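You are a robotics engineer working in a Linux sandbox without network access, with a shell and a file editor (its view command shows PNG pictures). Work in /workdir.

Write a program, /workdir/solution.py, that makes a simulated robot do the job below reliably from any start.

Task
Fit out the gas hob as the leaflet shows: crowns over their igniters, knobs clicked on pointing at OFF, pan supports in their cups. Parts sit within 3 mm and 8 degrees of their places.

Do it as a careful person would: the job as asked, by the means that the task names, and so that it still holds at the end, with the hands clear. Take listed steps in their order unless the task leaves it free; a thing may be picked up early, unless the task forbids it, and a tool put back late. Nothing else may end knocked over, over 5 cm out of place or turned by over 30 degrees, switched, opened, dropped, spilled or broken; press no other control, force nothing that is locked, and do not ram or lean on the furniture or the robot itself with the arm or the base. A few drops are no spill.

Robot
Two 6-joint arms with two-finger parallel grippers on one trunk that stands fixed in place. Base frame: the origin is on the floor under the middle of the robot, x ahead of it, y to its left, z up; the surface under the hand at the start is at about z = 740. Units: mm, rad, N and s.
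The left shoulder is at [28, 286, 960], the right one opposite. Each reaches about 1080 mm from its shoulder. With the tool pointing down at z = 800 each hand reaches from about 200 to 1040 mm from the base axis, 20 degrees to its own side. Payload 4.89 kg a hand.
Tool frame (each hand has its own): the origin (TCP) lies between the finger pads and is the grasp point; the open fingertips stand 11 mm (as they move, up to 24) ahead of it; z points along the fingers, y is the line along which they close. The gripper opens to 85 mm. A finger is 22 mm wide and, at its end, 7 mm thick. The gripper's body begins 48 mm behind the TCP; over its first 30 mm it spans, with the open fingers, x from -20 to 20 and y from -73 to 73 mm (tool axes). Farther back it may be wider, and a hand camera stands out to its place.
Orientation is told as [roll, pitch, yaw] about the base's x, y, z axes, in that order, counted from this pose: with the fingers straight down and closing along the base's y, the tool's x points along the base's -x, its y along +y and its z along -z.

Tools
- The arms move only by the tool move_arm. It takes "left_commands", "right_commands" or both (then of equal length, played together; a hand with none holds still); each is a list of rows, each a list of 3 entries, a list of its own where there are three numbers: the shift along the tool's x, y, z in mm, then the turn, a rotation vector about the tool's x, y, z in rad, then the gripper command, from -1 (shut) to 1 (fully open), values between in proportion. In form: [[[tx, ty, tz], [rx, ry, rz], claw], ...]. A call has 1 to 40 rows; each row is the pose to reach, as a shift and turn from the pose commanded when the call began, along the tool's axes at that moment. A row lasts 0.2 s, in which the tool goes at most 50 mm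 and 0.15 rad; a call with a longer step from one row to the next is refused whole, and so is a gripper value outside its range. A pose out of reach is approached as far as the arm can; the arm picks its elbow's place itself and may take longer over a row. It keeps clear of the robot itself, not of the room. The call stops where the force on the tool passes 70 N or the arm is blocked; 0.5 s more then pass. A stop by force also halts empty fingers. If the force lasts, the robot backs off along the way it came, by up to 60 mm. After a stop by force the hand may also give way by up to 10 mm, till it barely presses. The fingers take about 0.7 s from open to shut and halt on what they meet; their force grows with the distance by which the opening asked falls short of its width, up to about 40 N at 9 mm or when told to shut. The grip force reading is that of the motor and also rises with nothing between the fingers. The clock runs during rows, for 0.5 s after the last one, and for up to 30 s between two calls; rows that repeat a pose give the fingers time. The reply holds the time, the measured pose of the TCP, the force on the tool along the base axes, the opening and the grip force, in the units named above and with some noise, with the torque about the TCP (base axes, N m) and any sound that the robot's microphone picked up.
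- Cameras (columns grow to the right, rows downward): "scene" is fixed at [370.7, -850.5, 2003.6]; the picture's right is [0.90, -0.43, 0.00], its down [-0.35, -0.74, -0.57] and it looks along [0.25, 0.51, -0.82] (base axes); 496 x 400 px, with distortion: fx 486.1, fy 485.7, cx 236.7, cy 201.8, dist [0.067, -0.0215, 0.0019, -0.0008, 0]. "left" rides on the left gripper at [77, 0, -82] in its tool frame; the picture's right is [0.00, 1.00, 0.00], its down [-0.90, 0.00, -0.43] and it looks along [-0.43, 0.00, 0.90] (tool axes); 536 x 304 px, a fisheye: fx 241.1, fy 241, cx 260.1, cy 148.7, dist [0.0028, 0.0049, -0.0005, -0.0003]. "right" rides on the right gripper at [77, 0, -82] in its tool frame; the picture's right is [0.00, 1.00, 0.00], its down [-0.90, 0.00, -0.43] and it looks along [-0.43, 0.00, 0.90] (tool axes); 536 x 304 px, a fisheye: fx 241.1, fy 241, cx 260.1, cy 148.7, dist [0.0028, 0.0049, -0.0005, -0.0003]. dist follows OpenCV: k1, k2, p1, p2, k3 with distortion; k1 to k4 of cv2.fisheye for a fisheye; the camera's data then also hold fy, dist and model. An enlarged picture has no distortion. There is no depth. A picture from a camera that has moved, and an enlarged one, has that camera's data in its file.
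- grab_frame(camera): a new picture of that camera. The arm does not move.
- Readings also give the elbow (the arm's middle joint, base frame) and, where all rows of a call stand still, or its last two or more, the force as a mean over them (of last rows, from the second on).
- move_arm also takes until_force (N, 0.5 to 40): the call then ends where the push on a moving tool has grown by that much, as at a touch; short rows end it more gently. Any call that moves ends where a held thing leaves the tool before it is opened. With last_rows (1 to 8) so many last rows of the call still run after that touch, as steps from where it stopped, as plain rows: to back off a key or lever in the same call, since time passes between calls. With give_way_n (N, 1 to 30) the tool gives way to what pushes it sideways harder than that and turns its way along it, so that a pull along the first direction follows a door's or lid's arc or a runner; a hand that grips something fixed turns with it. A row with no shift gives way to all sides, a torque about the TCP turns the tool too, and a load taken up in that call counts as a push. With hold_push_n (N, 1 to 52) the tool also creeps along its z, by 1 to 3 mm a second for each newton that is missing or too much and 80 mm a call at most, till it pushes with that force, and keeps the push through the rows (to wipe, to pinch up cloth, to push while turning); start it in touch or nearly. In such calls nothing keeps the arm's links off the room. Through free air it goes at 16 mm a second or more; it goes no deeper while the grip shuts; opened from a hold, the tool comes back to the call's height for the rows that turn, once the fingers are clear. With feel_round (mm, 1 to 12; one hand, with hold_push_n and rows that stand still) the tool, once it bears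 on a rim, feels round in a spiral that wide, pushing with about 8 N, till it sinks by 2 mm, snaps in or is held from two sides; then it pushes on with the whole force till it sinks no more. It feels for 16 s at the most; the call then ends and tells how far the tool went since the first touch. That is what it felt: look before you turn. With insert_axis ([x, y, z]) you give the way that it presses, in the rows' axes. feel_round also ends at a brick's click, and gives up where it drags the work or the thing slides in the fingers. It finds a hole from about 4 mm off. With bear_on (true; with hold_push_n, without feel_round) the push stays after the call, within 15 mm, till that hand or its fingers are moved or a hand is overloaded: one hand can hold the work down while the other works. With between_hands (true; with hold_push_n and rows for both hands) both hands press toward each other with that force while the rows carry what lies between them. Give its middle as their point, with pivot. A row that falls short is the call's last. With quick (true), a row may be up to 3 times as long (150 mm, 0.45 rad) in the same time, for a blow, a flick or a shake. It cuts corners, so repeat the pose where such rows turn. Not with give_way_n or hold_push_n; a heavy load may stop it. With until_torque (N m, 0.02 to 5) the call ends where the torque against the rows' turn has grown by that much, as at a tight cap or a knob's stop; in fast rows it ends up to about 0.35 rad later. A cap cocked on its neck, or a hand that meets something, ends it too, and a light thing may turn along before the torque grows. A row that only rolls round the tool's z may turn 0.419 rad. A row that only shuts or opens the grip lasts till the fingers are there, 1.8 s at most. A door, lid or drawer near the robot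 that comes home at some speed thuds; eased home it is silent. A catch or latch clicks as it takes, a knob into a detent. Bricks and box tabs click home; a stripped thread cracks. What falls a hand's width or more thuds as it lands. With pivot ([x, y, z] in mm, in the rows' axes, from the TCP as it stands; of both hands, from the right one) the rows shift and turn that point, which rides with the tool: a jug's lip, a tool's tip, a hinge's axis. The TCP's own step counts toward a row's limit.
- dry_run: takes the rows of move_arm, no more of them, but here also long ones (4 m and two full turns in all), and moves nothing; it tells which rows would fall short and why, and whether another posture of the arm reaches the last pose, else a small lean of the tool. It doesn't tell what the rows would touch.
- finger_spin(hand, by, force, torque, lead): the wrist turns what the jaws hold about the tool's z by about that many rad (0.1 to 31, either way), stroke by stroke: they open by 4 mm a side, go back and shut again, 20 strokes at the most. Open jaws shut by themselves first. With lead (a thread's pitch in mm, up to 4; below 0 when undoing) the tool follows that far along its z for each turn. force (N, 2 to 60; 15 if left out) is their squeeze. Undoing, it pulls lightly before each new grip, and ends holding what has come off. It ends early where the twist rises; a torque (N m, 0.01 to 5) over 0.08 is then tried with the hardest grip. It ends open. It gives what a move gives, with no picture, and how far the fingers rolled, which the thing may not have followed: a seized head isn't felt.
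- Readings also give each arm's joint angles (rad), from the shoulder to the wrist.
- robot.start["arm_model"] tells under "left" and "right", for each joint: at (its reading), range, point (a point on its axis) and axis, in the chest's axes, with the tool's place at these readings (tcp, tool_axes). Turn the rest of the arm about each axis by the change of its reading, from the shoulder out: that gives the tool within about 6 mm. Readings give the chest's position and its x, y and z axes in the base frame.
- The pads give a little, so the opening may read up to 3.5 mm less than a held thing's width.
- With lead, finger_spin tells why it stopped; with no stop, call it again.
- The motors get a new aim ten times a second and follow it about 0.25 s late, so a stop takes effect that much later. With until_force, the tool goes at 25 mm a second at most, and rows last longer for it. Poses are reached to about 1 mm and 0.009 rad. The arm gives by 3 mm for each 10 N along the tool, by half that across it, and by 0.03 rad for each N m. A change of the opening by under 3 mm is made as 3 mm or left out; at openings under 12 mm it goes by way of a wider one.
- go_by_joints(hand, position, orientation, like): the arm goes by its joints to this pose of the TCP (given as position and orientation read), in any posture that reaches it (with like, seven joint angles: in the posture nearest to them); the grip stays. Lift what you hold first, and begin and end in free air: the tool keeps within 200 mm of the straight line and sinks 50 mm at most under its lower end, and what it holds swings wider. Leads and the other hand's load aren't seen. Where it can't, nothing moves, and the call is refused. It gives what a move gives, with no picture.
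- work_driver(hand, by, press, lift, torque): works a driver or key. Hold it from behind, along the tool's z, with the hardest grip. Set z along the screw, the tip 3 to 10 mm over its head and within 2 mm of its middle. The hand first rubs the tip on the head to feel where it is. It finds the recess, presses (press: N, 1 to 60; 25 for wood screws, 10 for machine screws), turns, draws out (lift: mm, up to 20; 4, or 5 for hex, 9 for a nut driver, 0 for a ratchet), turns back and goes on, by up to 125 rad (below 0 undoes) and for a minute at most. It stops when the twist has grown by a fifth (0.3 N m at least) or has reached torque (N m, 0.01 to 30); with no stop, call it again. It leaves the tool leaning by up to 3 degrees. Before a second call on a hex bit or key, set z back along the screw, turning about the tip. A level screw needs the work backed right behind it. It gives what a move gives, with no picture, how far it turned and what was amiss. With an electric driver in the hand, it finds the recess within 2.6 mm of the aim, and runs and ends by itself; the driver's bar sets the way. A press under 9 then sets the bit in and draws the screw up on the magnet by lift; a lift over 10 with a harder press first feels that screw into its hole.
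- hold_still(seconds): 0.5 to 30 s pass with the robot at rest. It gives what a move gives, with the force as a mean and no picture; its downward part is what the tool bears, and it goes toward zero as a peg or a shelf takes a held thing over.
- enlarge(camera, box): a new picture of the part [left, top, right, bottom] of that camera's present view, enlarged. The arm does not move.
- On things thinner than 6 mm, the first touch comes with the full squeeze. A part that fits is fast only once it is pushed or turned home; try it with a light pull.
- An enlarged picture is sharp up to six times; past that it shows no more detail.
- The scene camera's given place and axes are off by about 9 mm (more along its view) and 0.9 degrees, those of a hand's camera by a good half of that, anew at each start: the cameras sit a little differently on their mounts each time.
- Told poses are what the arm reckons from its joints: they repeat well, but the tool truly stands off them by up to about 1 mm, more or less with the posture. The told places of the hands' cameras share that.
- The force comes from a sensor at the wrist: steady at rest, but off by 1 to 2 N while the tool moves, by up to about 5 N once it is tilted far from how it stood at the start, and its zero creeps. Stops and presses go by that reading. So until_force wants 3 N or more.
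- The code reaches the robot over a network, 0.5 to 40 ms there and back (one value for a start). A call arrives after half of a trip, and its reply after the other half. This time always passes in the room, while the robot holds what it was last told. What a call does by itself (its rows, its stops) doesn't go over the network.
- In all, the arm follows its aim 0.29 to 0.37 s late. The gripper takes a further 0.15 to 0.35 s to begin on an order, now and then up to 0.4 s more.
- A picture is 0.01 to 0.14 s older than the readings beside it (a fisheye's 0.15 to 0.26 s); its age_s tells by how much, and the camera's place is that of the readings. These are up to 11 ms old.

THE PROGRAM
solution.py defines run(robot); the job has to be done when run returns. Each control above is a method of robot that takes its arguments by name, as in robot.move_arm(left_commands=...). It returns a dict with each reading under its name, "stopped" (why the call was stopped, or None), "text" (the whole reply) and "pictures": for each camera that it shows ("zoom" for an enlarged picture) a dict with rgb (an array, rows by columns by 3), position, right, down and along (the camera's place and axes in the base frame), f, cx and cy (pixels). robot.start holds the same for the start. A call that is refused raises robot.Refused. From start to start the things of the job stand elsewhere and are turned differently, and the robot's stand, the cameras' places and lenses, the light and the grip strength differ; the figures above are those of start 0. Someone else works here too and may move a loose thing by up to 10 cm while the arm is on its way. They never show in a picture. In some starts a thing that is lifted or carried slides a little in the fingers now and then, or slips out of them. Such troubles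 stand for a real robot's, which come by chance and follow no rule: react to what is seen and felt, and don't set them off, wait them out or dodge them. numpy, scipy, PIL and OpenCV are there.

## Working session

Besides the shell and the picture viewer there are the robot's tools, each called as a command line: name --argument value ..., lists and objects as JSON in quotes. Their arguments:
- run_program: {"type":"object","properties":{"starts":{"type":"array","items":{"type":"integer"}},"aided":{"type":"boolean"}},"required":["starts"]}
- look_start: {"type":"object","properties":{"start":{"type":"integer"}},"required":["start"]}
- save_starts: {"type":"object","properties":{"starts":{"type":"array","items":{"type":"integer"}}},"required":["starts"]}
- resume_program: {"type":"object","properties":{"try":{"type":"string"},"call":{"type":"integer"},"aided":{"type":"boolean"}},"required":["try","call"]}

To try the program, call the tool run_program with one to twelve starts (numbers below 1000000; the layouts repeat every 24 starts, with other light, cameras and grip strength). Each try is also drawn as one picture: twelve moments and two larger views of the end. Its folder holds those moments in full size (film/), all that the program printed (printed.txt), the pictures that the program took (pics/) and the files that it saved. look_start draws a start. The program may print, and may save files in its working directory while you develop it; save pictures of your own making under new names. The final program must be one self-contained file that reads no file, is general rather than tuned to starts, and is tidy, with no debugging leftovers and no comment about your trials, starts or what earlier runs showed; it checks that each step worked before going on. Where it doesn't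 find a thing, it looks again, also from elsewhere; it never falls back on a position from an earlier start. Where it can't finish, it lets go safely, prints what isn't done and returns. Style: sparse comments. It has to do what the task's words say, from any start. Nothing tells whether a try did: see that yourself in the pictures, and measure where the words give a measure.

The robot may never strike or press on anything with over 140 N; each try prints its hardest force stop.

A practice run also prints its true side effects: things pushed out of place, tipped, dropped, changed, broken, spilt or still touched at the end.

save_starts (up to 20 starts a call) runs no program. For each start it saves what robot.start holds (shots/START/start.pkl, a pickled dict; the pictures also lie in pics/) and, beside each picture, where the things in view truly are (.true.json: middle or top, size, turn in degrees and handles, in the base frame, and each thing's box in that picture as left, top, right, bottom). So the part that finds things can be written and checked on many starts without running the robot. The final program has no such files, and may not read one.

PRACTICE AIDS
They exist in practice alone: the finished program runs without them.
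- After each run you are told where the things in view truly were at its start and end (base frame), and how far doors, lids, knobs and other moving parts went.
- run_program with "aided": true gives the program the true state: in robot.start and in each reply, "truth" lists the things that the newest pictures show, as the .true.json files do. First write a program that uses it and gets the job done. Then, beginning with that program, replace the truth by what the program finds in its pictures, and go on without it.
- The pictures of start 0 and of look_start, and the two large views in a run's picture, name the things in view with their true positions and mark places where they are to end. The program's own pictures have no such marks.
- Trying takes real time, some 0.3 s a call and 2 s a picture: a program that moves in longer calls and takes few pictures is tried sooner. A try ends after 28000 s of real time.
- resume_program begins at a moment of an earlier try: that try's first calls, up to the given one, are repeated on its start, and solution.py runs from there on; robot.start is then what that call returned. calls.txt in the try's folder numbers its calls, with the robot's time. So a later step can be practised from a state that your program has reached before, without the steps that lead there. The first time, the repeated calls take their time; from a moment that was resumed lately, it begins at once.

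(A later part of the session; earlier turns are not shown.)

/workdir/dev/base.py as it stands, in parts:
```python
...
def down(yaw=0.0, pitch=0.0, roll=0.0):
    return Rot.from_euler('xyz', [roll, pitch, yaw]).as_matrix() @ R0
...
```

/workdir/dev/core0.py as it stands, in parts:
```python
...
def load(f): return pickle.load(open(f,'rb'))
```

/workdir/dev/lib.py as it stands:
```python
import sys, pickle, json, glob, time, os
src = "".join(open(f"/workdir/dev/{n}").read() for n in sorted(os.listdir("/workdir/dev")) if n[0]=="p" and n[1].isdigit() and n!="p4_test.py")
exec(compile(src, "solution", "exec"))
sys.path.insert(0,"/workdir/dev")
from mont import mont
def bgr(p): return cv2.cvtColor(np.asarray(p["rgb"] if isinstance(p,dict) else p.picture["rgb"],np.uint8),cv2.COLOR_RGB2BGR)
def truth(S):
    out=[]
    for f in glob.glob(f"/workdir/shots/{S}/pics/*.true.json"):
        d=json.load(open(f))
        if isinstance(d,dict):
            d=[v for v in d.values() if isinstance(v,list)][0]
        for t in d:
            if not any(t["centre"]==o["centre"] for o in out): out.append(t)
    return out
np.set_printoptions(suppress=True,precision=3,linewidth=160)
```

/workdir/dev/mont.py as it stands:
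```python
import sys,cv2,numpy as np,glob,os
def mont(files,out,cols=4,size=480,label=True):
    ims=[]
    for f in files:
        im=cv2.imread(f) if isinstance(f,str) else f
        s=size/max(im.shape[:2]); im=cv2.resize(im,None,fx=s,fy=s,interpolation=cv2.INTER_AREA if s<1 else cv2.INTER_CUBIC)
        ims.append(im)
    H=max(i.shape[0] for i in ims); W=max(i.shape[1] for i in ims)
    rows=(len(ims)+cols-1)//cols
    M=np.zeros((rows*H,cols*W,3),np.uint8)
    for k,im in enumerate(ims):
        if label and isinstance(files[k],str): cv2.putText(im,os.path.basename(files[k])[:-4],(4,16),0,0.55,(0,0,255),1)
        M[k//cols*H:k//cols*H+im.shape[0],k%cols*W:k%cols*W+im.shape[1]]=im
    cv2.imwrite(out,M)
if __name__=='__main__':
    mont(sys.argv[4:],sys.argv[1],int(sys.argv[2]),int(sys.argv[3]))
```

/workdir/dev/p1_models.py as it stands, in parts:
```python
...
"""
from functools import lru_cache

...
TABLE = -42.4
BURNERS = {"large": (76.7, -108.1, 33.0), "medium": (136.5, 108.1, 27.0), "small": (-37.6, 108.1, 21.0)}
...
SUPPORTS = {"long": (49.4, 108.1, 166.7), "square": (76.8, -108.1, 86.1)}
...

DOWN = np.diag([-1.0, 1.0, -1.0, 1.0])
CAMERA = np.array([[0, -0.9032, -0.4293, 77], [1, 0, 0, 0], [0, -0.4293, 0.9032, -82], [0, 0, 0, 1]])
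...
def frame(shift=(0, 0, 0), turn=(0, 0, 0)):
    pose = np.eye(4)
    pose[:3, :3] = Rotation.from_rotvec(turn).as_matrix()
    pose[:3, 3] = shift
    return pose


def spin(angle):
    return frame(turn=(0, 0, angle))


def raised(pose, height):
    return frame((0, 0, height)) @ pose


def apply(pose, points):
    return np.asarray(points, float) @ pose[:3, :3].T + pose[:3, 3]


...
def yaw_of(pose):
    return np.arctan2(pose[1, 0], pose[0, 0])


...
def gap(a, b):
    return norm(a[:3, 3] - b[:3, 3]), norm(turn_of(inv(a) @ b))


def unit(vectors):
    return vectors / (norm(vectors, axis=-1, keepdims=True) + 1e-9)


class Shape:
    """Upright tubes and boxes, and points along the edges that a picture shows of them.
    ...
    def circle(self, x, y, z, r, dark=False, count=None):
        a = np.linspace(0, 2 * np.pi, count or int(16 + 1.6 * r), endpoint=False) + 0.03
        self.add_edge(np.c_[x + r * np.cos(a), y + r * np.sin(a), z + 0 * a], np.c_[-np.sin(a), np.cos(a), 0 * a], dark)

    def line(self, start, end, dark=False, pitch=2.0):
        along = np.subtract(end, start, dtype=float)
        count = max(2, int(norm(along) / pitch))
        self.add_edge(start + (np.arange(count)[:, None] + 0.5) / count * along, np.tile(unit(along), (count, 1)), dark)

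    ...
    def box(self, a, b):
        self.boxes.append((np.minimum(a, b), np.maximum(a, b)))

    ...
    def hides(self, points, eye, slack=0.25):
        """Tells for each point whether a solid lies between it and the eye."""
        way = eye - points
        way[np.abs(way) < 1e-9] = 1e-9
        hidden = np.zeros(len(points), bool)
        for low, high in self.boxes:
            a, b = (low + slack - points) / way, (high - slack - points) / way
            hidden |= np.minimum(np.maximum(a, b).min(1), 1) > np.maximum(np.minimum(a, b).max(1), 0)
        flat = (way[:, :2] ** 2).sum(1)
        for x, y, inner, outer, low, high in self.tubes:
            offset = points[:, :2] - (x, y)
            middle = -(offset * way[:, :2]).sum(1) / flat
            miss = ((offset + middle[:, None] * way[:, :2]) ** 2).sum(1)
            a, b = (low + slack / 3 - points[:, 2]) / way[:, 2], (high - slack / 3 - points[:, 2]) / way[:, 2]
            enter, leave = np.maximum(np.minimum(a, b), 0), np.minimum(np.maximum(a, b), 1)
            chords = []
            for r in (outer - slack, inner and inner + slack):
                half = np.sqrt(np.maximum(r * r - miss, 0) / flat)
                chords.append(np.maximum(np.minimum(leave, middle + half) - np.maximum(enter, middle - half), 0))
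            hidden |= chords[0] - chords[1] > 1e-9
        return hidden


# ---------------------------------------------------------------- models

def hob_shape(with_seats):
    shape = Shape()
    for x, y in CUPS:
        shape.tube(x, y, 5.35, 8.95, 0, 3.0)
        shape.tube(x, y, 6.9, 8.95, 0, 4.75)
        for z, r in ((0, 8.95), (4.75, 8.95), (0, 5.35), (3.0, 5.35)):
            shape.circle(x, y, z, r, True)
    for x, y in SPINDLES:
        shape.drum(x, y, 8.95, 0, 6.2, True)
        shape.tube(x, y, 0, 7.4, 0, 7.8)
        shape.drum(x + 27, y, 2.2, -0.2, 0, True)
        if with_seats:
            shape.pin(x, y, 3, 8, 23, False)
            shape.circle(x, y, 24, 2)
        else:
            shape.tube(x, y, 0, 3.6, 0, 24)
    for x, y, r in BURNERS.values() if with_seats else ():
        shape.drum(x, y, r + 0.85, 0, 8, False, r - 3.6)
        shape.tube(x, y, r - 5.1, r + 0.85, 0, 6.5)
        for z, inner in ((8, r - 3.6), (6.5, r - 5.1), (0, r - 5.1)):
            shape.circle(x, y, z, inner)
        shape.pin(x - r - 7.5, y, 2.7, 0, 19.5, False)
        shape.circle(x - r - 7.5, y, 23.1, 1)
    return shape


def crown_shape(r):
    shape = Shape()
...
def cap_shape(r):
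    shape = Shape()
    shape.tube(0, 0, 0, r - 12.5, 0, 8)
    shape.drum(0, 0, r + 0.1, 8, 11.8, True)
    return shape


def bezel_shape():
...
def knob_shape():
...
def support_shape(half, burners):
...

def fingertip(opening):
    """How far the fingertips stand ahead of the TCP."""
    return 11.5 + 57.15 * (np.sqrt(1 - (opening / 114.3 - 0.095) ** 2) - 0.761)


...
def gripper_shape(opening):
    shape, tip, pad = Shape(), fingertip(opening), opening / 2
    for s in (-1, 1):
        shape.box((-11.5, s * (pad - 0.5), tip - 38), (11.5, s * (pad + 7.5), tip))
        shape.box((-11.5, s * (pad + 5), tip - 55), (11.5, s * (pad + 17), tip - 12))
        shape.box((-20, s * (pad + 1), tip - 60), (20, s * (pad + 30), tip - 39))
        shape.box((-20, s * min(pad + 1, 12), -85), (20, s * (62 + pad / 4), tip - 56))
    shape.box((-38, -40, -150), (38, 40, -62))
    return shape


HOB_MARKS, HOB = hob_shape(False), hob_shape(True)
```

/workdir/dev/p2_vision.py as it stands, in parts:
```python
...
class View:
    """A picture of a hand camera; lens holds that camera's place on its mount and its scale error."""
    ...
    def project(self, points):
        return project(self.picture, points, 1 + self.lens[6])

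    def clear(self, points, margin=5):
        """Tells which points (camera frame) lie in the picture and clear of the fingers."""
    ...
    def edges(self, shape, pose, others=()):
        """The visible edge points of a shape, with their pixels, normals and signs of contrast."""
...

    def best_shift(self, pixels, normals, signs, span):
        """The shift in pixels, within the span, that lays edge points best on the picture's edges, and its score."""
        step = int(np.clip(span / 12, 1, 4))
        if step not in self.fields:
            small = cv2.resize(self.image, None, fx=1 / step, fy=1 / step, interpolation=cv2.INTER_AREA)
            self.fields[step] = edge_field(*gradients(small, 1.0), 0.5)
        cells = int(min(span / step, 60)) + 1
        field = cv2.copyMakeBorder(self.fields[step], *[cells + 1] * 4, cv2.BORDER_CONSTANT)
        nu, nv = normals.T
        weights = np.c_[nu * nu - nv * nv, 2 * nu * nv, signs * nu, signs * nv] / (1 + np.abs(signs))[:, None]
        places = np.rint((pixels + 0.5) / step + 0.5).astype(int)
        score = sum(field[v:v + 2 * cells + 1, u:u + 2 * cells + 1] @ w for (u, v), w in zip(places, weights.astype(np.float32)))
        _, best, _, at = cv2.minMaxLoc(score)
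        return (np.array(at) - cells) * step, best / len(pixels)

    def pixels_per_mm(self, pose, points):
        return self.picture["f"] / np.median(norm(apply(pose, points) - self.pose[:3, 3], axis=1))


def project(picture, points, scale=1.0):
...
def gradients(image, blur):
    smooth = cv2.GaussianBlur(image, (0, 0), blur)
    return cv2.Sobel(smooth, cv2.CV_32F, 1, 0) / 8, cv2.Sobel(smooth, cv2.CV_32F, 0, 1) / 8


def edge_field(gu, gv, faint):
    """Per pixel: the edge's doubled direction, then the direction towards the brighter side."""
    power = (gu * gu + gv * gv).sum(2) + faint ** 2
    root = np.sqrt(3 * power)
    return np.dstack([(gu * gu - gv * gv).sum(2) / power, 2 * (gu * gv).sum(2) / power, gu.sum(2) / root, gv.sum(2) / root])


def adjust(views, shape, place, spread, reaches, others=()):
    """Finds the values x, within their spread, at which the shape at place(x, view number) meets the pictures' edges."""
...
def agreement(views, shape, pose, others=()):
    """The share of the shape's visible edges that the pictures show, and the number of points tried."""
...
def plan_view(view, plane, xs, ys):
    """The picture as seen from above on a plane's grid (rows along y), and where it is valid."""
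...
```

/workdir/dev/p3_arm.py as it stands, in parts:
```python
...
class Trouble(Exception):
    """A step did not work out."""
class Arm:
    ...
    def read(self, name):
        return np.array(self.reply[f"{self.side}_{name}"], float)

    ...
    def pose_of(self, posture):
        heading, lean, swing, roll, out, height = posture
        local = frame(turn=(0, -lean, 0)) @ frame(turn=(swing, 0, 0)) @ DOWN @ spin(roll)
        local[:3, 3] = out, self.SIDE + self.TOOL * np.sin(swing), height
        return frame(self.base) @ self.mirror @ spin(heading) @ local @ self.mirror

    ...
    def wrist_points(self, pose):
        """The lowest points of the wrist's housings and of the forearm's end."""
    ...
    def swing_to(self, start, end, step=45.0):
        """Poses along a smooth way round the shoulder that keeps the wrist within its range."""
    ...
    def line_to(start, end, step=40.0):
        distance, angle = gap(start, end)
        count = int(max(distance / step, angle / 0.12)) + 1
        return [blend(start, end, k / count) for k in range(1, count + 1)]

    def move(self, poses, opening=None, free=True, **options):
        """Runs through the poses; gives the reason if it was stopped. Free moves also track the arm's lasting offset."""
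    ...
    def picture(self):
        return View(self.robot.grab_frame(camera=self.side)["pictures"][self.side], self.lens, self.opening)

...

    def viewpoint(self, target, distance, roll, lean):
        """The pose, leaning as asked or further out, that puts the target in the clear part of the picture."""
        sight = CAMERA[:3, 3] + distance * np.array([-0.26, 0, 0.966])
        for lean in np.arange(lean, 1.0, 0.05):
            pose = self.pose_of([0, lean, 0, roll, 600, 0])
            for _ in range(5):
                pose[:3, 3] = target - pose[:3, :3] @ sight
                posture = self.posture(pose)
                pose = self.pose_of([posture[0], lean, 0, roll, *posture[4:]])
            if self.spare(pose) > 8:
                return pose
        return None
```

View /workdir/v/a.png

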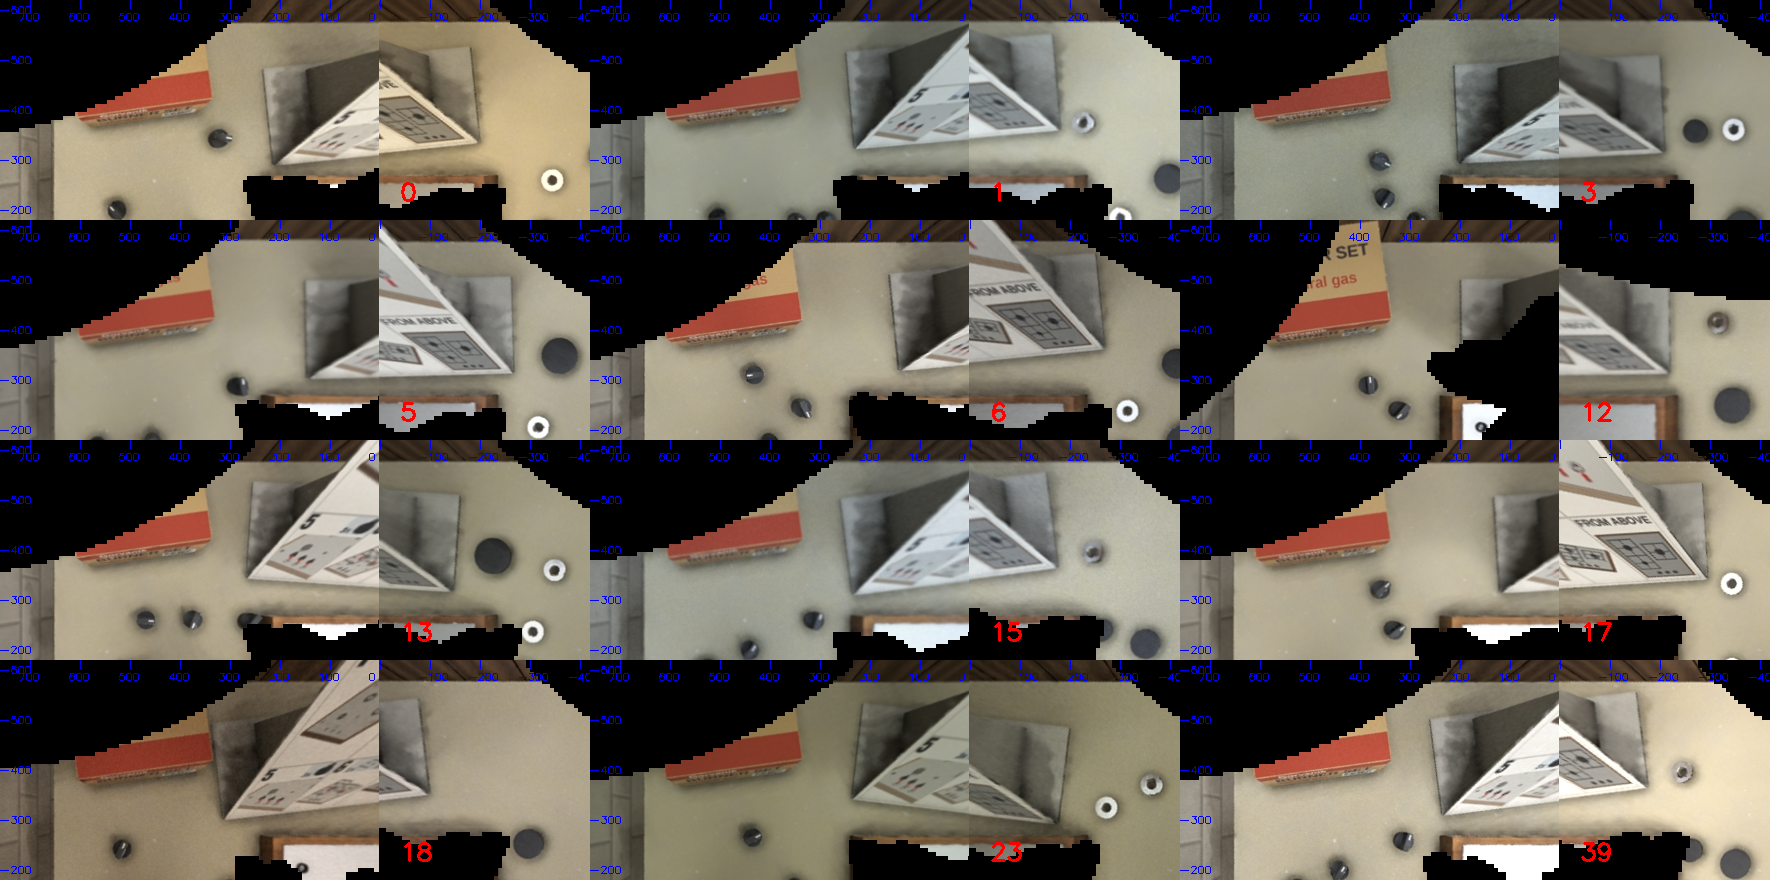

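```bash
cd /workdir; cat > /tmp/a.py <<'EOF'
exec(open("/workdir/dev/lib.py").read())
cal=pickle.load(open("dev/cal.pkl","rb"))
def outline(W,D,H,lean,t):
    top=(H*np.sin(lean),H*np.cos(lean))
    L=[((0,-W/2,0),(0,W/2,0)),((0,-W/2,0),(D,-W/2,0)),((0,W/2,0),(D,W/2,0)),((D,-W/2,0),(D,W/2,0)),
       ((0,-W/2,t),(top[0],-W/2,top[1])),((0,W/2,t),(top[0],W/2,top[1])),((top[0],-W/2,top[1]),(top[0],W/2,top[1]))]
    return L
def boxl(D,W,H):
    L=[]
    for z in (0,H):
        c=[(0,-W/2,z),(D,-W/2,z),(D,W/2,z),(0,W/2,z)]
        L+=[(c[k-1],c[k]) for k in range(4)]
    return L+[((x,y,0),(x,y,H)) for x in (0,D) for y in (-W/2,W/2)]
ims=[]
for S,side,k,lp in ((0,"right",2,(312,7,0.105)),(0,"left",2,(312,7,0.105)),(12,"left",2,(312,-12,0)),(12,"right",1,(312,-12,0)),(12,"left",1,(312,-12,0)),(0,"left",12,(312,7,0.105))):
    d=pickle.load(open(f"runs/007_start{S}/data.pkl","rb"))
    lens,hob=cal[S,side]
    if k==12:
        st=pickle.load(open("shots/0/start.pkl","rb")); p=st["pictures"]["right"]; lens,hob=cal[S,"right"]
    else: p=d[side+"_survey"][k]
    v=View(p,lens,85)
    im=cv2.resize(bgr(p),None,fx=1.6,fy=1.6,interpolation=cv2.INTER_CUBIC)
    for L,pose in ((outline(410,190,290,0.52,3),hob@frame((lp[0],lp[1],TABLE),(0,0,lp[2]))),(boxl(150,240,70),hob@frame((385,470,TABLE),(0,0,0.12)))):
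        for a,b in L:
            px=v.project(apply(inv(v.pose)@pose,np.linspace(a,b,14)))
            for q in px: cv2.circle(im,tuple(((q+.5)*1.6).astype(int)),1,(255,0,0),-1)
    ims.append(im)
mont(ims,"v/a.png",2,857)
EOF
python3 /tmp/a.py
```

```text
(no output)
```

View /workdir/v/a.png

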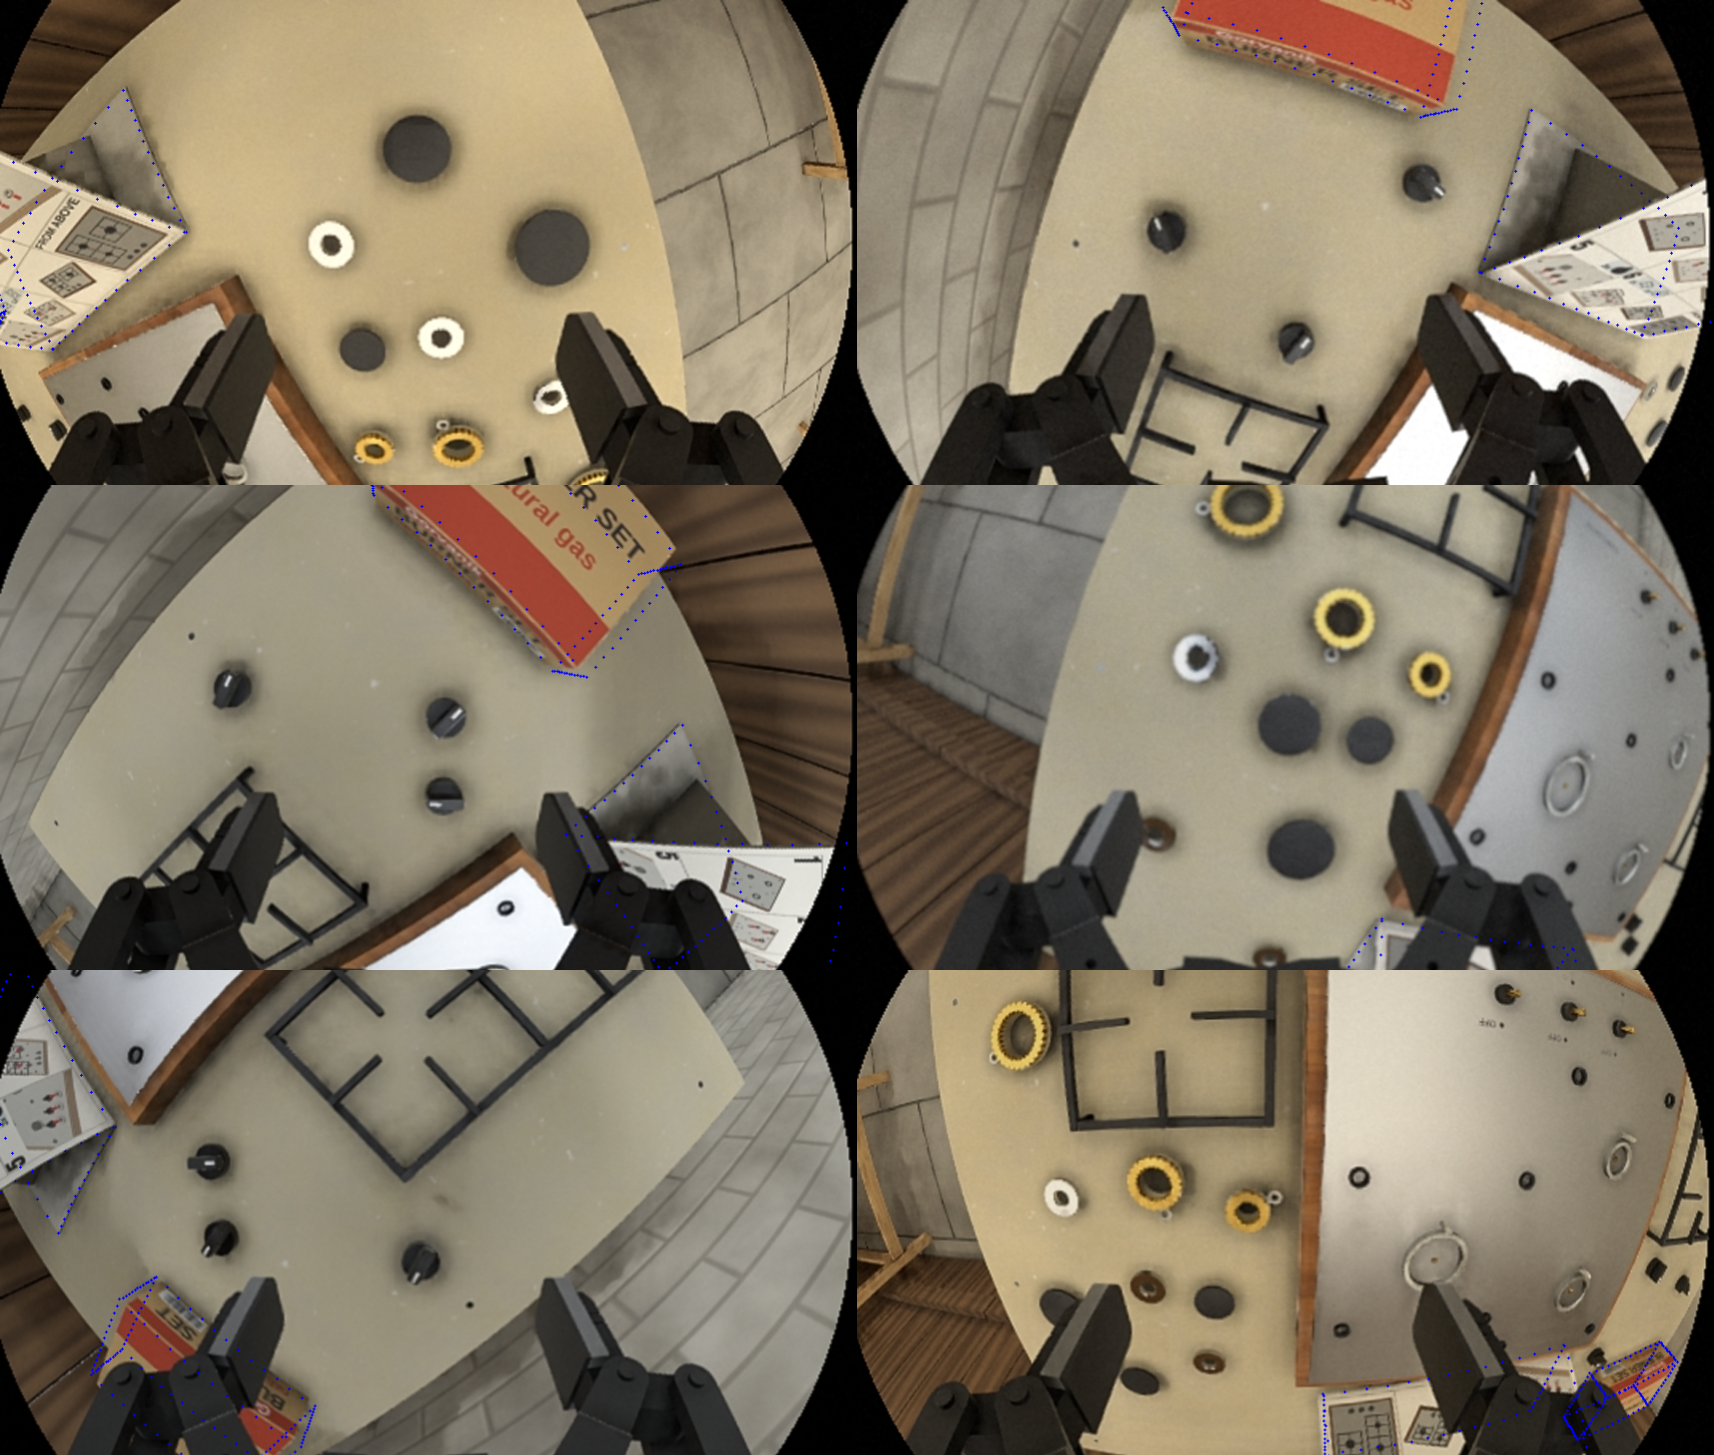

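```bash
cd /workdir; python3 - <<'EOF'
s=open("dev/p1_models.py").read()
s=s.replace('''        return hidden


# ---------------------------------------------------------------- models
''','''        return hidden

    def distance(self, points):
        """The least distance of the points from the solids."""
        least = np.inf
        for low, high in self.boxes:
            least = min(least, (np.maximum(np.maximum(low - points, points - high), 0) ** 2).sum(1).min())
        for x, y, _, outer, low, high in self.tubes:
            beside = np.maximum(np.hypot(points[:, 0] - x, points[:, 1] - y) - outer, 0)
            least = min(least, (beside ** 2 + np.maximum(np.maximum(low - points[:, 2], points[:, 2] - high), 0) ** 2).min())
        return np.sqrt(least)

    @cached_property
    def bounds(self):
        return self.skin.min(0), self.skin.max(0)

    @cached_property
    def skin(self):
        """Points spread over the solids' surfaces."""
        points = []
        for low, high in self.boxes:
            pitch = np.clip((high - low).min() / 2.5, 7, 18)
            grid = np.stack(np.meshgrid(*[np.linspace(a, b, int((b - a) / pitch) + 2) for a, b in zip(low, high)]), -1)
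            points.append(grid[((grid == low) | (grid == high)).any(-1)])
        for x, y, _, r, low, high in self.tubes:
            a, z = (v.ravel() for v in np.meshgrid(np.arange(16) * np.pi / 8, np.linspace(low, high, int((high - low) / 20) + 2)))
            points.append(np.c_[x + r * np.cos(a), y + r * np.sin(a), z])
        return np.vstack(points)


# ---------------------------------------------------------------- models
''')
s=s.replace("from functools import lru_cache","from functools import cached_property, lru_cache")
s=s.replace('''def fingertip(opening):''','''def leaflet_shape():
    shape = Shape()
    shape.box((0, -205, 0), (190, 205, 2))
    shape.line((0, -205, 1), (0, 205, 1), pitch=14)
    for y in (-205, 205):
        shape.line((0, y, 2), (190, y, 2), pitch=10)
        shape.line((0, y, 2), (144, y, 252), pitch=10)
    for z in range(0, 252, 12):
        shape.box((0.57 * (z + 12), -205, z), (0.57 * (z + 12) + 8, 205, z + 12))
    return shape


def carton_shape():
    shape = Shape()
    shape.box((0, -115, 0), (150, 115, 76))
    for z in (0, 76):
        shape.line((0, -115, z), (0, 115, z), pitch=8)
    for y in (-115, 115):
        shape.line((0, y, 76), (150, y, 76), pitch=8)
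    return shape


def fingertip(opening):''')
s=s.replace('''    shape.box((-38, -40, -150), (38, 40, -62))
    return shape


HOB_MARKS, HOB = hob_shape(False), hob_shape(True)
''','''    shape.box((-38, -40, -150), (38, 40, -62))
    return shape


def solid_box(a, b):
    shape = Shape()
    shape.box(a, b)
    return shape


class Kind:
    """A kind of part; turns tells how many ways round it fits, 0 for any."""

    def __init__(self, family, size, shape, radius, turns):
        self.family, self.name = family, f"{size} {family}".strip()
        self.shape, self.radius, self.turns = shape, radius, turns


HOB_MARKS, HOB = hob_shape(False), hob_shape(True)
HOB_BODY = solid_box((-234, -235, TABLE), (234, 235, -1))
CAMERA_BODY = solid_box((35, -22, -125), (100, 22, -72))
LEAFLET, CARTON = leaflet_shape(), carton_shape()
CROWNS = {size: Kind("crown", size, crown_shape(r), r, 1) for size, (_, _, r) in BURNERS.items()}
CAPS = {size: Kind("cap", size, cap_shape(r + 2), r + 2, 0) for size, (_, _, r) in BURNERS.items()}
BEZEL, KNOB = Kind("bezel", "", bezel_shape(), 21, 0), Kind("knob", "", knob_shape(), 17.75, 1)
LONG = Kind("support", "long", support_shape(SUPPORTS["long"][2], (-87, 87)), 193, 2)
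SQUARE = Kind("support", "square", support_shape(SUPPORTS["square"][2], (0,)), 128, 4)
ROUND_KINDS = [*CROWNS.values(), *CAPS.values(), BEZEL, KNOB]
''')
open("dev/p1_models.py","w").write(s)

s=open("dev/p2_vision.py").read()
s=s.replace('''        step = int(np.clip(span / 12, 1, 4))
        if step not in self.fields:
            small = cv2.resize(self.image, None, fx=1 / step, fy=1 / step, interpolation=cv2.INTER_AREA)
            self.fields[step] = edge_field(*gradients(small, 1.0), 0.5)
        cells = int(min(span / step, 60)) + 1
        field = cv2.copyMakeBorder(self.fields[step], *[cells + 1] * 4, cv2.BORDER_CONSTANT)
''','''        step = int(np.clip(span / 12, 1, 4))
        cells = int(min(span / step, 60)) + 1
        field = cv2.copyMakeBorder(self.field(step), *[cells + 1] * 4, cv2.BORDER_CONSTANT)
''')
s=s.replace('''    def best_shift(self''','''    def field(self, step):
        if step not in self.fields:
            small = cv2.resize(self.image, None, fx=1 / step, fy=1 / step, interpolation=cv2.INTER_AREA)
            self.fields[step] = edge_field(*gradients(small, 1.0), 0.5)
        return self.fields[step]

    def colours(self, points):
        pixels = self.project(apply(inv(self.pose), points)).astype(np.float32)
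        return cv2.remap(self.image, pixels[None], None, cv2.INTER_LINEAR, borderMode=cv2.BORDER_REPLICATE)[0]

    def best_shift(self''')
s+='''

def scan(views, shape, poses, step):
    """Scores many poses of a shape at once by the edges along its lines; what hides them is left out of account."""
    score = 0
    for view in views:
        local = inv(view.pose) @ np.array(poses)
        pixels, ahead = (view.project((points @ local[:, :3, :3].transpose(0, 2, 1) + local[:, None, :3, 3]).reshape(-1, 3))
                         for points in (shape.points, shape.points + 0.2 * shape.tangents))
        tu, tv = unit(ahead - pixels).reshape(len(poses), -1, 2).transpose(2, 0, 1)
        places = ((pixels + 0.5) / step - 0.5).astype(np.float32).reshape(len(poses), -1, 2)
        field = cv2.remap(view.field(step), places, None, cv2.INTER_LINEAR)
        score = score + np.maximum(field[..., 0] * (tv * tv - tu * tu) - field[..., 1] * 2 * tu * tv, -0.1).mean(1)
    return score / len(views)


def settle(views, shape, pose, spread, reaches, others=()):
    """Fits a pose; spread holds how far it may be off along and about its own axes."""
    def place(x, _):
        return pose @ frame(x[:3], x[3:])

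    return place(adjust(views, shape, place, np.maximum(spread, 1e-4), reaches, others), 0)


def find_near(views, shape, middle, extent):
    """Searches a range of x, y and yaw round a pose for a large standing thing."""
    ranges = [np.arange(-e, e + step / 2, step) for e, step in zip(extent, (8, 8, 0.04))]
    turns = [spin(yaw) for yaw in ranges[2]]
    poses = [middle @ frame((x, y, 0)) @ turn for x in ranges[0] for y in ranges[1] for turn in turns]
    pose = poses[np.argmax(scan(views, shape, poses, 2))]
    pose = settle(views, shape, pose, (6, 6, 0, 0, 0, 0.03), (3, 3, 3))
    return pose, float(scan(views, shape, [pose], 2)[0])


def find_support(views, kind, level, hidden=()):
    """Matches a support's dark bars on a level; hidden lists shapes and poses that are not to be taken for it."""
    pitch, plane = 3.0, frame((0, 0, level + 39))
    eyes = np.array([view.pose[:2, 3] for view in views])
    xs, ys = (np.arange(eyes[:, k].min() - 420, eyes[:, k].max() + 420, pitch) for k in (0, 1))
    dark, count = np.zeros((2, len(ys), len(xs)), np.float32)
    for view in views:
        image, valid = plan_view(view, plane, xs, ys)
        valid = valid * (np.hypot(*np.meshgrid(xs - view.pose[0, 3], ys - view.pose[1, 3])) < 1.3 * (view.pose[2, 3] - level))
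        grey = image.mean(2)
        around = cv2.morphologyEx(grey, cv2.MORPH_CLOSE, cv2.getStructuringElement(cv2.MORPH_ELLIPSE, (7, 7)))
        dark += valid * np.clip((1 - grey / np.maximum(around, 1)) / 0.3, 0, 1)
        count += valid
    dark /= np.maximum(count, 1)

    def draw(canvas, shape, pose, origin, value, width):
        for low, high in shape.boxes:
            ends = (low + high) / 2 + np.outer((-0.5, 0.5), (high - low) * (high - low == (high - low).max()))
            a, b = np.rint(16 * (apply(pose, ends)[:, :2] - origin) / pitch).astype(int).tolist()
            cv2.line(canvas, a, b, value, width, shift=4)

    for shape, pose in hidden:
        draw(dark, shape, pose, (xs[0], ys[0]), 0, 6)
    dark = cv2.GaussianBlur(cv2.dilate(dark, np.ones((2, 2), np.uint8)), (0, 0), 0.8)
    best = 0, None
    for yaw in np.arange(0, 2 * np.pi / kind.turns, 0.04):
        bars = np.zeros((141, 141), np.float32)
        draw(bars, kind.shape, spin(yaw), (-70 * pitch,) * 2, 1, 1)
        _, score, _, (j, i) = cv2.minMaxLoc(cv2.filter2D(dark, -1, bars / bars.sum(), borderType=cv2.BORDER_CONSTANT))
        if score > best[0]:
            best = score, frame((xs[j], ys[i], level), (0, 0, yaw))
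    return best


def locate(view, kind, guess, reach, others=()):
    """Finds a round part that stands upright near a guess, however it is turned."""
    def rough(pose):
        points, pixels, normals, signs = view.edges(kind.shape, pose, others)
        if len(points) < 20:
            return 0
        return view.best_shift(pixels, normals, signs, reach * view.pixels_per_mm(pose, points))[1]

    if kind is KNOB:
        guess = max((guess @ spin(yaw) for yaw in np.arange(0, np.pi, 0.13)), key=rough)
    spread = (reach, reach, 0, 0, 0, 0.1 * (kind is KNOB))
    pose = settle([view], kind.shape, guess, spread, (reach, 2.5, 1.2, 0.6), others)
    if kind is KNOB:
        mark = np.linspace((7, 0, 28), (13, 0, 28), 7)
        pose = max((pose, pose @ spin(np.pi)), key=lambda p: view.colours(apply(p, mark)).mean())
    elif kind.family == "crown":
        pose = turn_to_eye([view], kind, pose, np.pi)
    return settle([view], kind.shape, pose, (1, 1, 0, 0, 0, 0.05 * kind.turns), (1.2, 0.6, 0.5), others)


def turn_to_eye(views, kind, pose, reach):
    eye = Shape()
    for r in (3.6, 6.7):
        eye.circle(-kind.radius - 7.5, 0, 12, r)
    poses = [pose @ spin(yaw) for yaw in np.arange(-reach, reach, 0.012)]
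    return poses[np.argmax(scan(views, eye, poses, 1) + scan(views, eye, poses, 2))]


def likeness(view, kind, pose, others=()):
    """How well a picture bears out a round part at a pose, by its edges and its colour."""
    share, _ = agreement([view], kind.shape, pose, others)
    a = np.arange(24) * np.pi / 12
    height, r = {"crown": (20, kind.radius - 4.5), "cap": (13, kind.radius - 8), "bezel": (8, 15), "knob": (12, 13)}[kind.family]
    top, middle, ground = (np.median(view.colours(apply(pose, np.c_[radius * np.cos(a), radius * np.sin(a), z + 0 * a])), 0)
                           for radius, z in ((r, height), (3, height), (kind.radius + 22, 0)))
    brass, dark = top[2] / top[0] < 0.68, max(top.mean(), middle.mean()) < 0.8 * ground.mean()
    fits = {"crown": brass, "cap": dark, "knob": dark, "bezel": True}[kind.family]
    return share * (1 if fits else 0.6)


def identify(view, guess, reach):
    """The kind of round part that an enlarged picture shows near a guess, with its pose and likeness."""
    found = [(kind, locate(view, kind, guess, reach)) for kind in ROUND_KINDS]
    return sorted(((likeness(view, kind, pose), kind.name, kind, pose) for kind, pose in found), key=lambda item: -item[0])
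'''
open("dev/p2_vision.py","w").write(s)
EOF
cat > /tmp/a.py <<'EOF'
exec(open("/workdir/dev/lib.py").read())
cal=pickle.load(open("dev/cal.pkl","rb"))
for S in (0,1,3,5,6,12,13,15,17,18,23,39):
    d=pickle.load(open(f"runs/007_start{S}/data.pkl","rb"))
    T={t["name"].split()[0]:t for t in truth(S) if "support" in t["name"]}
    t0=time.time()
    views=[View(p,cal[S,side][0],85) for side in ("right","left") for p in d[side+"_survey"]]
    hob=cal[S,"right"][1]; table=hob@frame((0,0,TABLE))
    out=[]
    for shape,mid,ext,vs in ((LEAFLET,(335,0,0),(56,168,0.24),[views[2],views[5]]),(CARTON,(385,470,0),(64,96,0.32),[views[4],views[5]])):
        p,s=find_near(vs,shape,table@frame(mid),ext)
        out.append("%s %.2f %.2f"%((inv(hob)@p)[:2,3].round(),yaw_of(p),s))
    hidden=[]
    for kind in (LONG,SQUARE):
        s,p=find_support(views,kind,table[2,3],hidden)
        p=settle(views,kind.shape,p,(5,5,0,0,0,0.04),(6,3,2,1))
        hidden.append((kind.shape,p))
        t=T[kind.name.split()[0]]
        dy=(np.degrees(yaw_of(p))-t["yaw"]-90+45)%90-45
        out.append("%.2f %s %.1f ag %.2f"%(s,(p[:2,3]-t["centre"][:2]).round(1),dy,agreement(views,kind.shape,p)[0]))
    out.append("false %.2f %.2f"%(find_support(views,LONG,table[2,3],hidden[:1])[0],find_support(views,SQUARE,table[2,3],hidden)[0]))
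    print(S," | ".join(out),"%.1fs"%(time.time()-t0))
EOF
python3 /tmp/a.py
```

```text
0 [313.  -1.] 0.08 0.43 | [370. 478.] 0.14 0.39 | 0.81 [-1.   0.2] 0.4 ag 0.88 | 0.78 [-1.4 -0.8] -0.2 ag 0.88 | false 0.51 0.32 3.1s
1 [340.  27.] 0.08 0.45 | [372. 478.] 0.14 0.39 | 0.91 [0.7 0.6] -0.4 ag 0.91 | 0.91 [-1.4 -0.5] -0.2 ag 0.97 | false 0.55 0.27 2.9s
3 [303.  -5.] 0.05 0.44 | [378. 480.] 0.08 0.29 | 0.88 [ 0.1 -0.7] -0.4 ag 0.78 | 0.61 [-1.1 -0.5] 0.2 ag 0.89 | false 0.42 0.30 3.0s
5 [307. -63.] 0.03 0.45 | [373. 478.] 0.13 0.36 | 0.85 [ 0.2 -0.2] -0.0 ag 0.90 | 0.90 [-1.2 -0.7] 0.2 ag 0.94 | false 0.58 0.29 2.8s
6 [338. -71.] 0.08 0.40 | [367. 479.] 0.13 0.38 | 0.89 [-2.  -1.3] 0.2 ag 0.85 | 0.90 [ 0.  -1.5] -0.4 ag 0.97 | false 0.56 0.34 2.8s
12 [313. -21.] -0.03 0.32 | [371. 479.] 0.14 0.37 | 0.76 [-0.7  0.3] 0.6 ag 0.80 | 0.79 [ 0.4 -1.2] -0.1 ag 0.87 | false 0.50 0.27 2.9s
13 [327.  63.] -0.07 0.38 | [369. 479.] 0.14 0.37 | 0.88 [-0.9 -0.3] -0.1 ag 0.82 | 0.88 [-1.  -0.8] -0.2 ag 0.97 | false 0.55 0.31 2.9s
15 [336.  31.] 0.13 0.43 | [372. 477.] 0.14 0.32 | 0.81 [ 0.6 -1.2] 0.7 ag 0.67 | 0.84 [-1.2  0.4] 0.1 ag 0.96 | false 0.53 0.27 2.9s
17 [327. -94.] 0.06 0.38 | [372. 480.] 0.15 0.38 | 0.87 [1.3 0.4] -0.2 ag 0.77 | 0.67 [-0.7 -0.1] -0.2 ag 0.88 | false 0.45 0.39 2.8s
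18 [327. 104.] 0.11 0.43 | [371. 476.] 0.13 0.36 | 0.90 [-0.2 -0.5] 0.4 ag 0.89 | 0.82 [-0.2 -0.3] -0.3 ag 0.97 | false 0.53 0.32 2.8s
23 [317.  29.] -0.12 0.41 | [376. 457.] 0.14 0.30 | 0.86 [ 0.6 -2.1] 0.1 ag 0.96 | 0.64 [-2.1  0.1] -0.3 ag 0.88 | false 0.45 0.29 2.8s
39 [337.  26.] 0.12 0.42 | [371. 478.] 0.13 0.36 | 0.91 [-1.6  1.1] 0.5 ag 0.91 | 0.80 [-1.5 -0.8] 0.2 ag 0.96 | false 0.51 0.27 2.9s
```

```bash
cd /workdir; mv dev/p4_test.py dev/old_test.py; python3 - <<'EOF'
s=open("dev/p2_vision.py").read()
a=s.index("def find_near"); b=s.index("def find_support")
s=s[:a]+'''def find_near(views, shape, pose, extent):
    """Searches a range of x, y and yaw round a pose for a large standing thing."""
    for step in (2, 1):
        pitch = np.array([2, 2, 0.01]) * step ** 2
        xs, ys, yaws = (np.arange(-e, e + p / 2, p) for e, p in zip(extent, pitch))
        turns = [spin(yaw) for yaw in yaws]
        poses = [shifted @ turn for shifted in [pose @ frame((x, y, 0)) for x in xs for y in ys] for turn in turns]
        scores = scan(views, shape, poses, step)
        pose, extent = poses[scores.argmax()], 1.5 * pitch
    return pose, scores.max()


'''+s[b:]
open("dev/p2_vision.py","w").write(s)

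s=open("dev/p3_arm.py").read()
a=s.index("    def viewpoint(")
s=s[:a]+'''    def viewpoint(self, target, distance, roll, lean):
        """The pose, leaning as asked or further out, that puts the target in the clear part of the picture."""
        sight = CAMERA[:3, 3] + distance * np.array([-0.26, 0, 0.966])
        x, y, z = apply(self.mirror @ frame(-self.base), target)
        for lean in np.arange(lean, 1.0, 0.05):
            ahead, aside, up = apply(self.mirror @ frame(-self.base) @ self.pose_of([0, lean, 0, roll, 0, 0]), sight)
            reach = np.sqrt(max(x * x + y * y - aside ** 2, 0))
            pose = self.pose_of([np.arctan2(y, x) - np.arctan2(aside, reach), lean, 0, roll, reach - ahead, z - up])
            if self.spare(pose) > 8 and reach - ahead - self.TOOL * np.sin(lean) > 180:
                return pose
        return None

    def trim(self, pose):
        """Takes out what the joints' friction has left of the way to a pose."""
        for _ in range(4):
            distance, angle = gap(self.tool, pose)
            if distance < 0.4 and angle < 0.006:
                break
            self.aim = self.tool
            self.move(self.line_to(self.aim, pose), free=False)
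        self.aim = self.tool

    def lower(self, pose, force, step):
        """Goes straight to a pose in short steps; tells whether it met something."""
        return self.move(self.line_to(self.aim, pose, step), free=False, until_force=force) is not None
'''
open("dev/p3_arm.py","w").write(s)
EOF
cat > dev/p4_plan.py <<'EOF'


# ---------------------------------------------------------------- planning

class Thing:
    def __init__(self, kind, pose):
        self.kind, self.pose, self.slot = kind, pose, None


class Slot:
    def __init__(self, name, kind, x, y, z):
        self.name, self.kind, self.pose = name, kind, frame((x, y, z))


class Grasp:
    """The tool's pose in a part's frame, with the pads' lowest corner at the floor height over the spot."""

    def __init__(self, spot, floor, yaw, tilt, width, cost=0.0, fits=True):
        inset = np.clip(11 - 10 * abs(tilt), 4, 11)
        self.pose = (frame((*spot, floor + inset * abs(np.sin(tilt))), (0, 0, yaw)) @ frame(turn=(0, tilt, 0)) @ DOWN
                     @ frame((np.sign(tilt) * (11 - inset), 0, -fingertip(width))))
        self.floor, self.width, self.fits = floor, width, fits
        self.opening = min(85, round(width + 11))
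        self.cost = cost + 3 * tilt ** 2 + (3 * -tilt if tilt < 0 else tilt)


@lru_cache(maxsize=None)
def grasps_of(kind):
    """Ways to hold a part; those that don't fit serve only to bring it nearer."""
    tilts = (0, 0.15, 0.3, 0.42, 0.54, 0.64, 0.74, 0.84, -0.15, -0.3)
    around, width = np.arange(-18, 18) * np.pi / 18, 2 * kind.radius
    if kind.family == "crown":
        return [Grasp((0, 0), 9.5, yaw, tilt, width - 0.5, abs(yaw), abs(yaw) < 0.7)
                for yaw in around if abs(np.sin(yaw)) < 0.75 for tilt in tilts]
    if kind.family in ("cap", "bezel"):
        return [Grasp((0, 0), 5 if kind.family == "cap" else 1.2, yaw, tilt, width) for yaw in around for tilt in tilts]
    if kind is KNOB:
        return ([Grasp((0, 0), 13, yaw, tilt, 10.8, 0, tilt == 0) for yaw in (0, np.pi) for tilt in tilts]
                + [Grasp((0, 0), 1.5, yaw, tilt, width, 1, False) for yaw in around for tilt in tilts])
    bars = [(37.5, k * np.pi / 2, 6, 33) for k in range(4)]
    if kind is LONG:
        bars = [(19, k * np.pi / 2, (6, 7.6)[k % 2], (32, 27)[k % 2]) for k in range(4)]
    return [Grasp((out * np.cos(way), out * np.sin(way)), floor, way + turn, tilt, width)
            for out, way, width, floor in bars for turn in (0, np.pi) for tilt in tilts[:3]]


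def ways_round(kind):
    count = kind.turns or 36
    return [spin(2 * np.pi * k / count) for k in range(count)]


class World:
    """What is known to stand on the table, and the ways between it."""

    def __init__(self, hob):
        self.hob, self.things, self.fixtures = hob, [], []

    def shapes(self, skip=None):
        return [(HOB, self.hob)] + [(thing.kind.shape, thing.pose) for thing in self.things if thing is not skip]

    def on_hob(self, place, margin=0):
        return np.abs(apply(inv(self.hob), place)[:2]).max() < 235 + margin

    def clearance(self, points, skip=None, most=20.0, with_hob=True):
        low, high = points.min(0), points.max(0)
        for shape, pose in self.shapes(skip) + self.fixtures + [(HOB_BODY, self.hob)] * with_hob:
            a, b = shape.bounds
            middle, half = apply(pose, (a + b) / 2), np.abs(pose[:3, :3]) @ (b - a) / 2 + most
            if (middle - half < high).all() and (middle + half > low).all():
                near = points[(np.abs(points - middle) < half).all(1)]
                if len(near):
                    most = min(most, shape.distance(apply(inv(pose), near)))
        return most

    @staticmethod
    def hand_points(arm, pose, opening):
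        return np.vstack([apply(pose, gripper_shape(opening).skin), apply(pose, CAMERA_BODY.skin), arm.wrist_points(pose)])

    def grasp_cost(self, arm, part, grasp, thing):
        """What speaks against holding a part at this pose in this way; infinite where it can't be done."""
        pose = part @ grasp.pose
        spare = min(arm.spare(pose), arm.spare(raised(pose, HOVER)))
        if spare < 4:
            return np.inf
        on_hob = self.on_hob(part[:3, 3])
        points = self.hand_points(arm, pose, grasp.opening)
        ground = self.hob[2, 3] + (0 if on_hob else TABLE)
        room = self.clearance(points, thing, 12, not on_hob)
        behind = (points - pose[:3, 3]) @ pose[:3, 2] < -20
        _, lean, swing, roll, out, _ = arm.posture(pose)
        if room < 1.5 or points[behind, 2].min() < ground + 8 or abs(swing) > 0.7 or out - arm.TOOL * np.sin(lean) < 180:
            return np.inf
        return 12 / room + 12 / spare + 0.1 * abs(roll) + 0.3 * abs(swing) + 3 * max(0, abs(roll) - 2.8)

    def best_way(self, arms, thing, goals, for_fitting):
        """The cheapest arm, grasp and goal pose with which a thing can be both taken and put down."""
        best, known = (np.inf,), {}
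        for grasp in sorted(grasps_of(thing.kind), key=lambda g: g.cost):
            if for_fitting and not grasp.fits:
                continue
            for arm in arms:
                if grasp.cost + 2 > best[0]:
                    return best
                cost = grasp.cost + self.grasp_cost(arm, thing.pose, grasp, thing)
                for goal, extra in goals if cost + 1 < best[0] else ():
                    key = arm.side, *np.round(goal @ grasp.pose + 1e-4, 2).ravel()
                    if key not in known:
                        known[key] = self.grasp_cost(arm, goal, grasp, thing)
                    turn = abs(arm.posture(goal @ grasp.pose)[3] - arm.posture(thing.pose @ grasp.pose)[3])
                    if cost + known[key] + extra + 0.05 * turn < best[0]:
                        best = cost + known[key] + extra + 0.05 * turn, arm, grasp, goal
        return best

    def route(self, arm, end, opening, thing=None, grip=None):
        """The lowest way to a pose that keeps the hand and its load clear."""
        def room(pose):
            points = self.hand_points(arm, pose, round(opening))
            if thing:
                points = np.vstack([points, apply(pose @ grip, thing.kind.shape.skin)])
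            return self.clearance(points, thing, 25) if arm.spare(pose) > -3 and arm.spare(pose) != -1 else -1

        start, best = arm.aim, (-np.inf, None)
        wanted = min(room(start), room(end)) - 1
        for rise, back in ((0, 0), (25, 0), (50, 0), (25, 70), (80, 0), (50, 140), (120, 70), (180, 140), (260, 200)):
            level = max(start[2, 3], end[2, 3]) + rise - arm.base[2]
            stops = [start]
            for pose in (start, end):
                posture = arm.posture(pose)
                posture[4:] = posture[4] - back * (posture[4] > 600), level
                while arm.spare(arm.pose_of(posture)) < 2 and posture[4] > 500:
                    posture[4] -= 10
                stops.append(arm.pose_of(posture))
            stops.append(end)
            path = [pose for a, b in zip(stops, stops[1:]) if max(gap(a, b)) > 1e-3 for pose in arm.swing_to(a, b)]
            least = min(map(room, path), default=np.inf)
            if least > best[0]:
                best = least, path
            if least >= wanted:
                break
        if best[0] < min(3, wanted):
            raise Trouble("there is no clear way")
        return best[1] + [end]
EOF
sed -i 's/^DOWN = np.diag/HOVER = 38.0\n\nDOWN = np.diag/' dev/p1_models.py
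sed -i 's/ and n!="p4_test.py"//' dev/lib.py
cat > /tmp/a.py <<'EOF'
exec(open("/workdir/dev/lib.py").read())
cal=pickle.load(open("dev/cal.pkl","rb"))
for S in (0,1,12,13,15,23):
    d=pickle.load(open(f"runs/007_start{S}/data.pkl","rb"))
    t0=time.time()
    views=[View(p,cal[S,side][0],85) for side in ("right","left") for p in d[side+"_survey"]]
    hob=cal[S,"right"][1]; table=hob@frame((0,0,TABLE))
    out=[]
    for shape,mid,ext,vs in ((LEAFLET,(335,0,0),(56,168,0.24),[views[2],views[5]]),(CARTON,(385,470,0),(64,96,0.32),[views[4],views[5]])):
        p,s=find_near(vs,shape,table@frame(mid),ext)
        out.append("%s %.2f %.2f"%((inv(hob)@p)[:2,3].round(),yaw_of(p),s))
    print(S," | ".join(out),"%.1fs"%(time.time()-t0))
print(len(gripper_shape(60).skin),len(CAMERA_BODY.skin),len(LONG.shape.skin))
EOF
python3 /tmp/a.py
```

```text
0 [311.   4.] 0.10 0.45 | [369. 480.] 0.14 0.35 1.0s
1 [341.  26.] 0.09 0.46 | [373. 477.] 0.14 0.34 0.8s
12 [311. -14.] -0.00 0.32 | [371. 478.] 0.14 0.34 0.9s
13 [329.  60.] -0.06 0.43 | [369. 480.] 0.13 0.32 0.9s
15 [337.  28.] 0.13 0.45 | [371. 478.] 0.11 0.26 0.8s
23 [317.  28.] -0.12 0.47 | [377. 456.] 0.13 0.23 0.8s
892 82 2124
```

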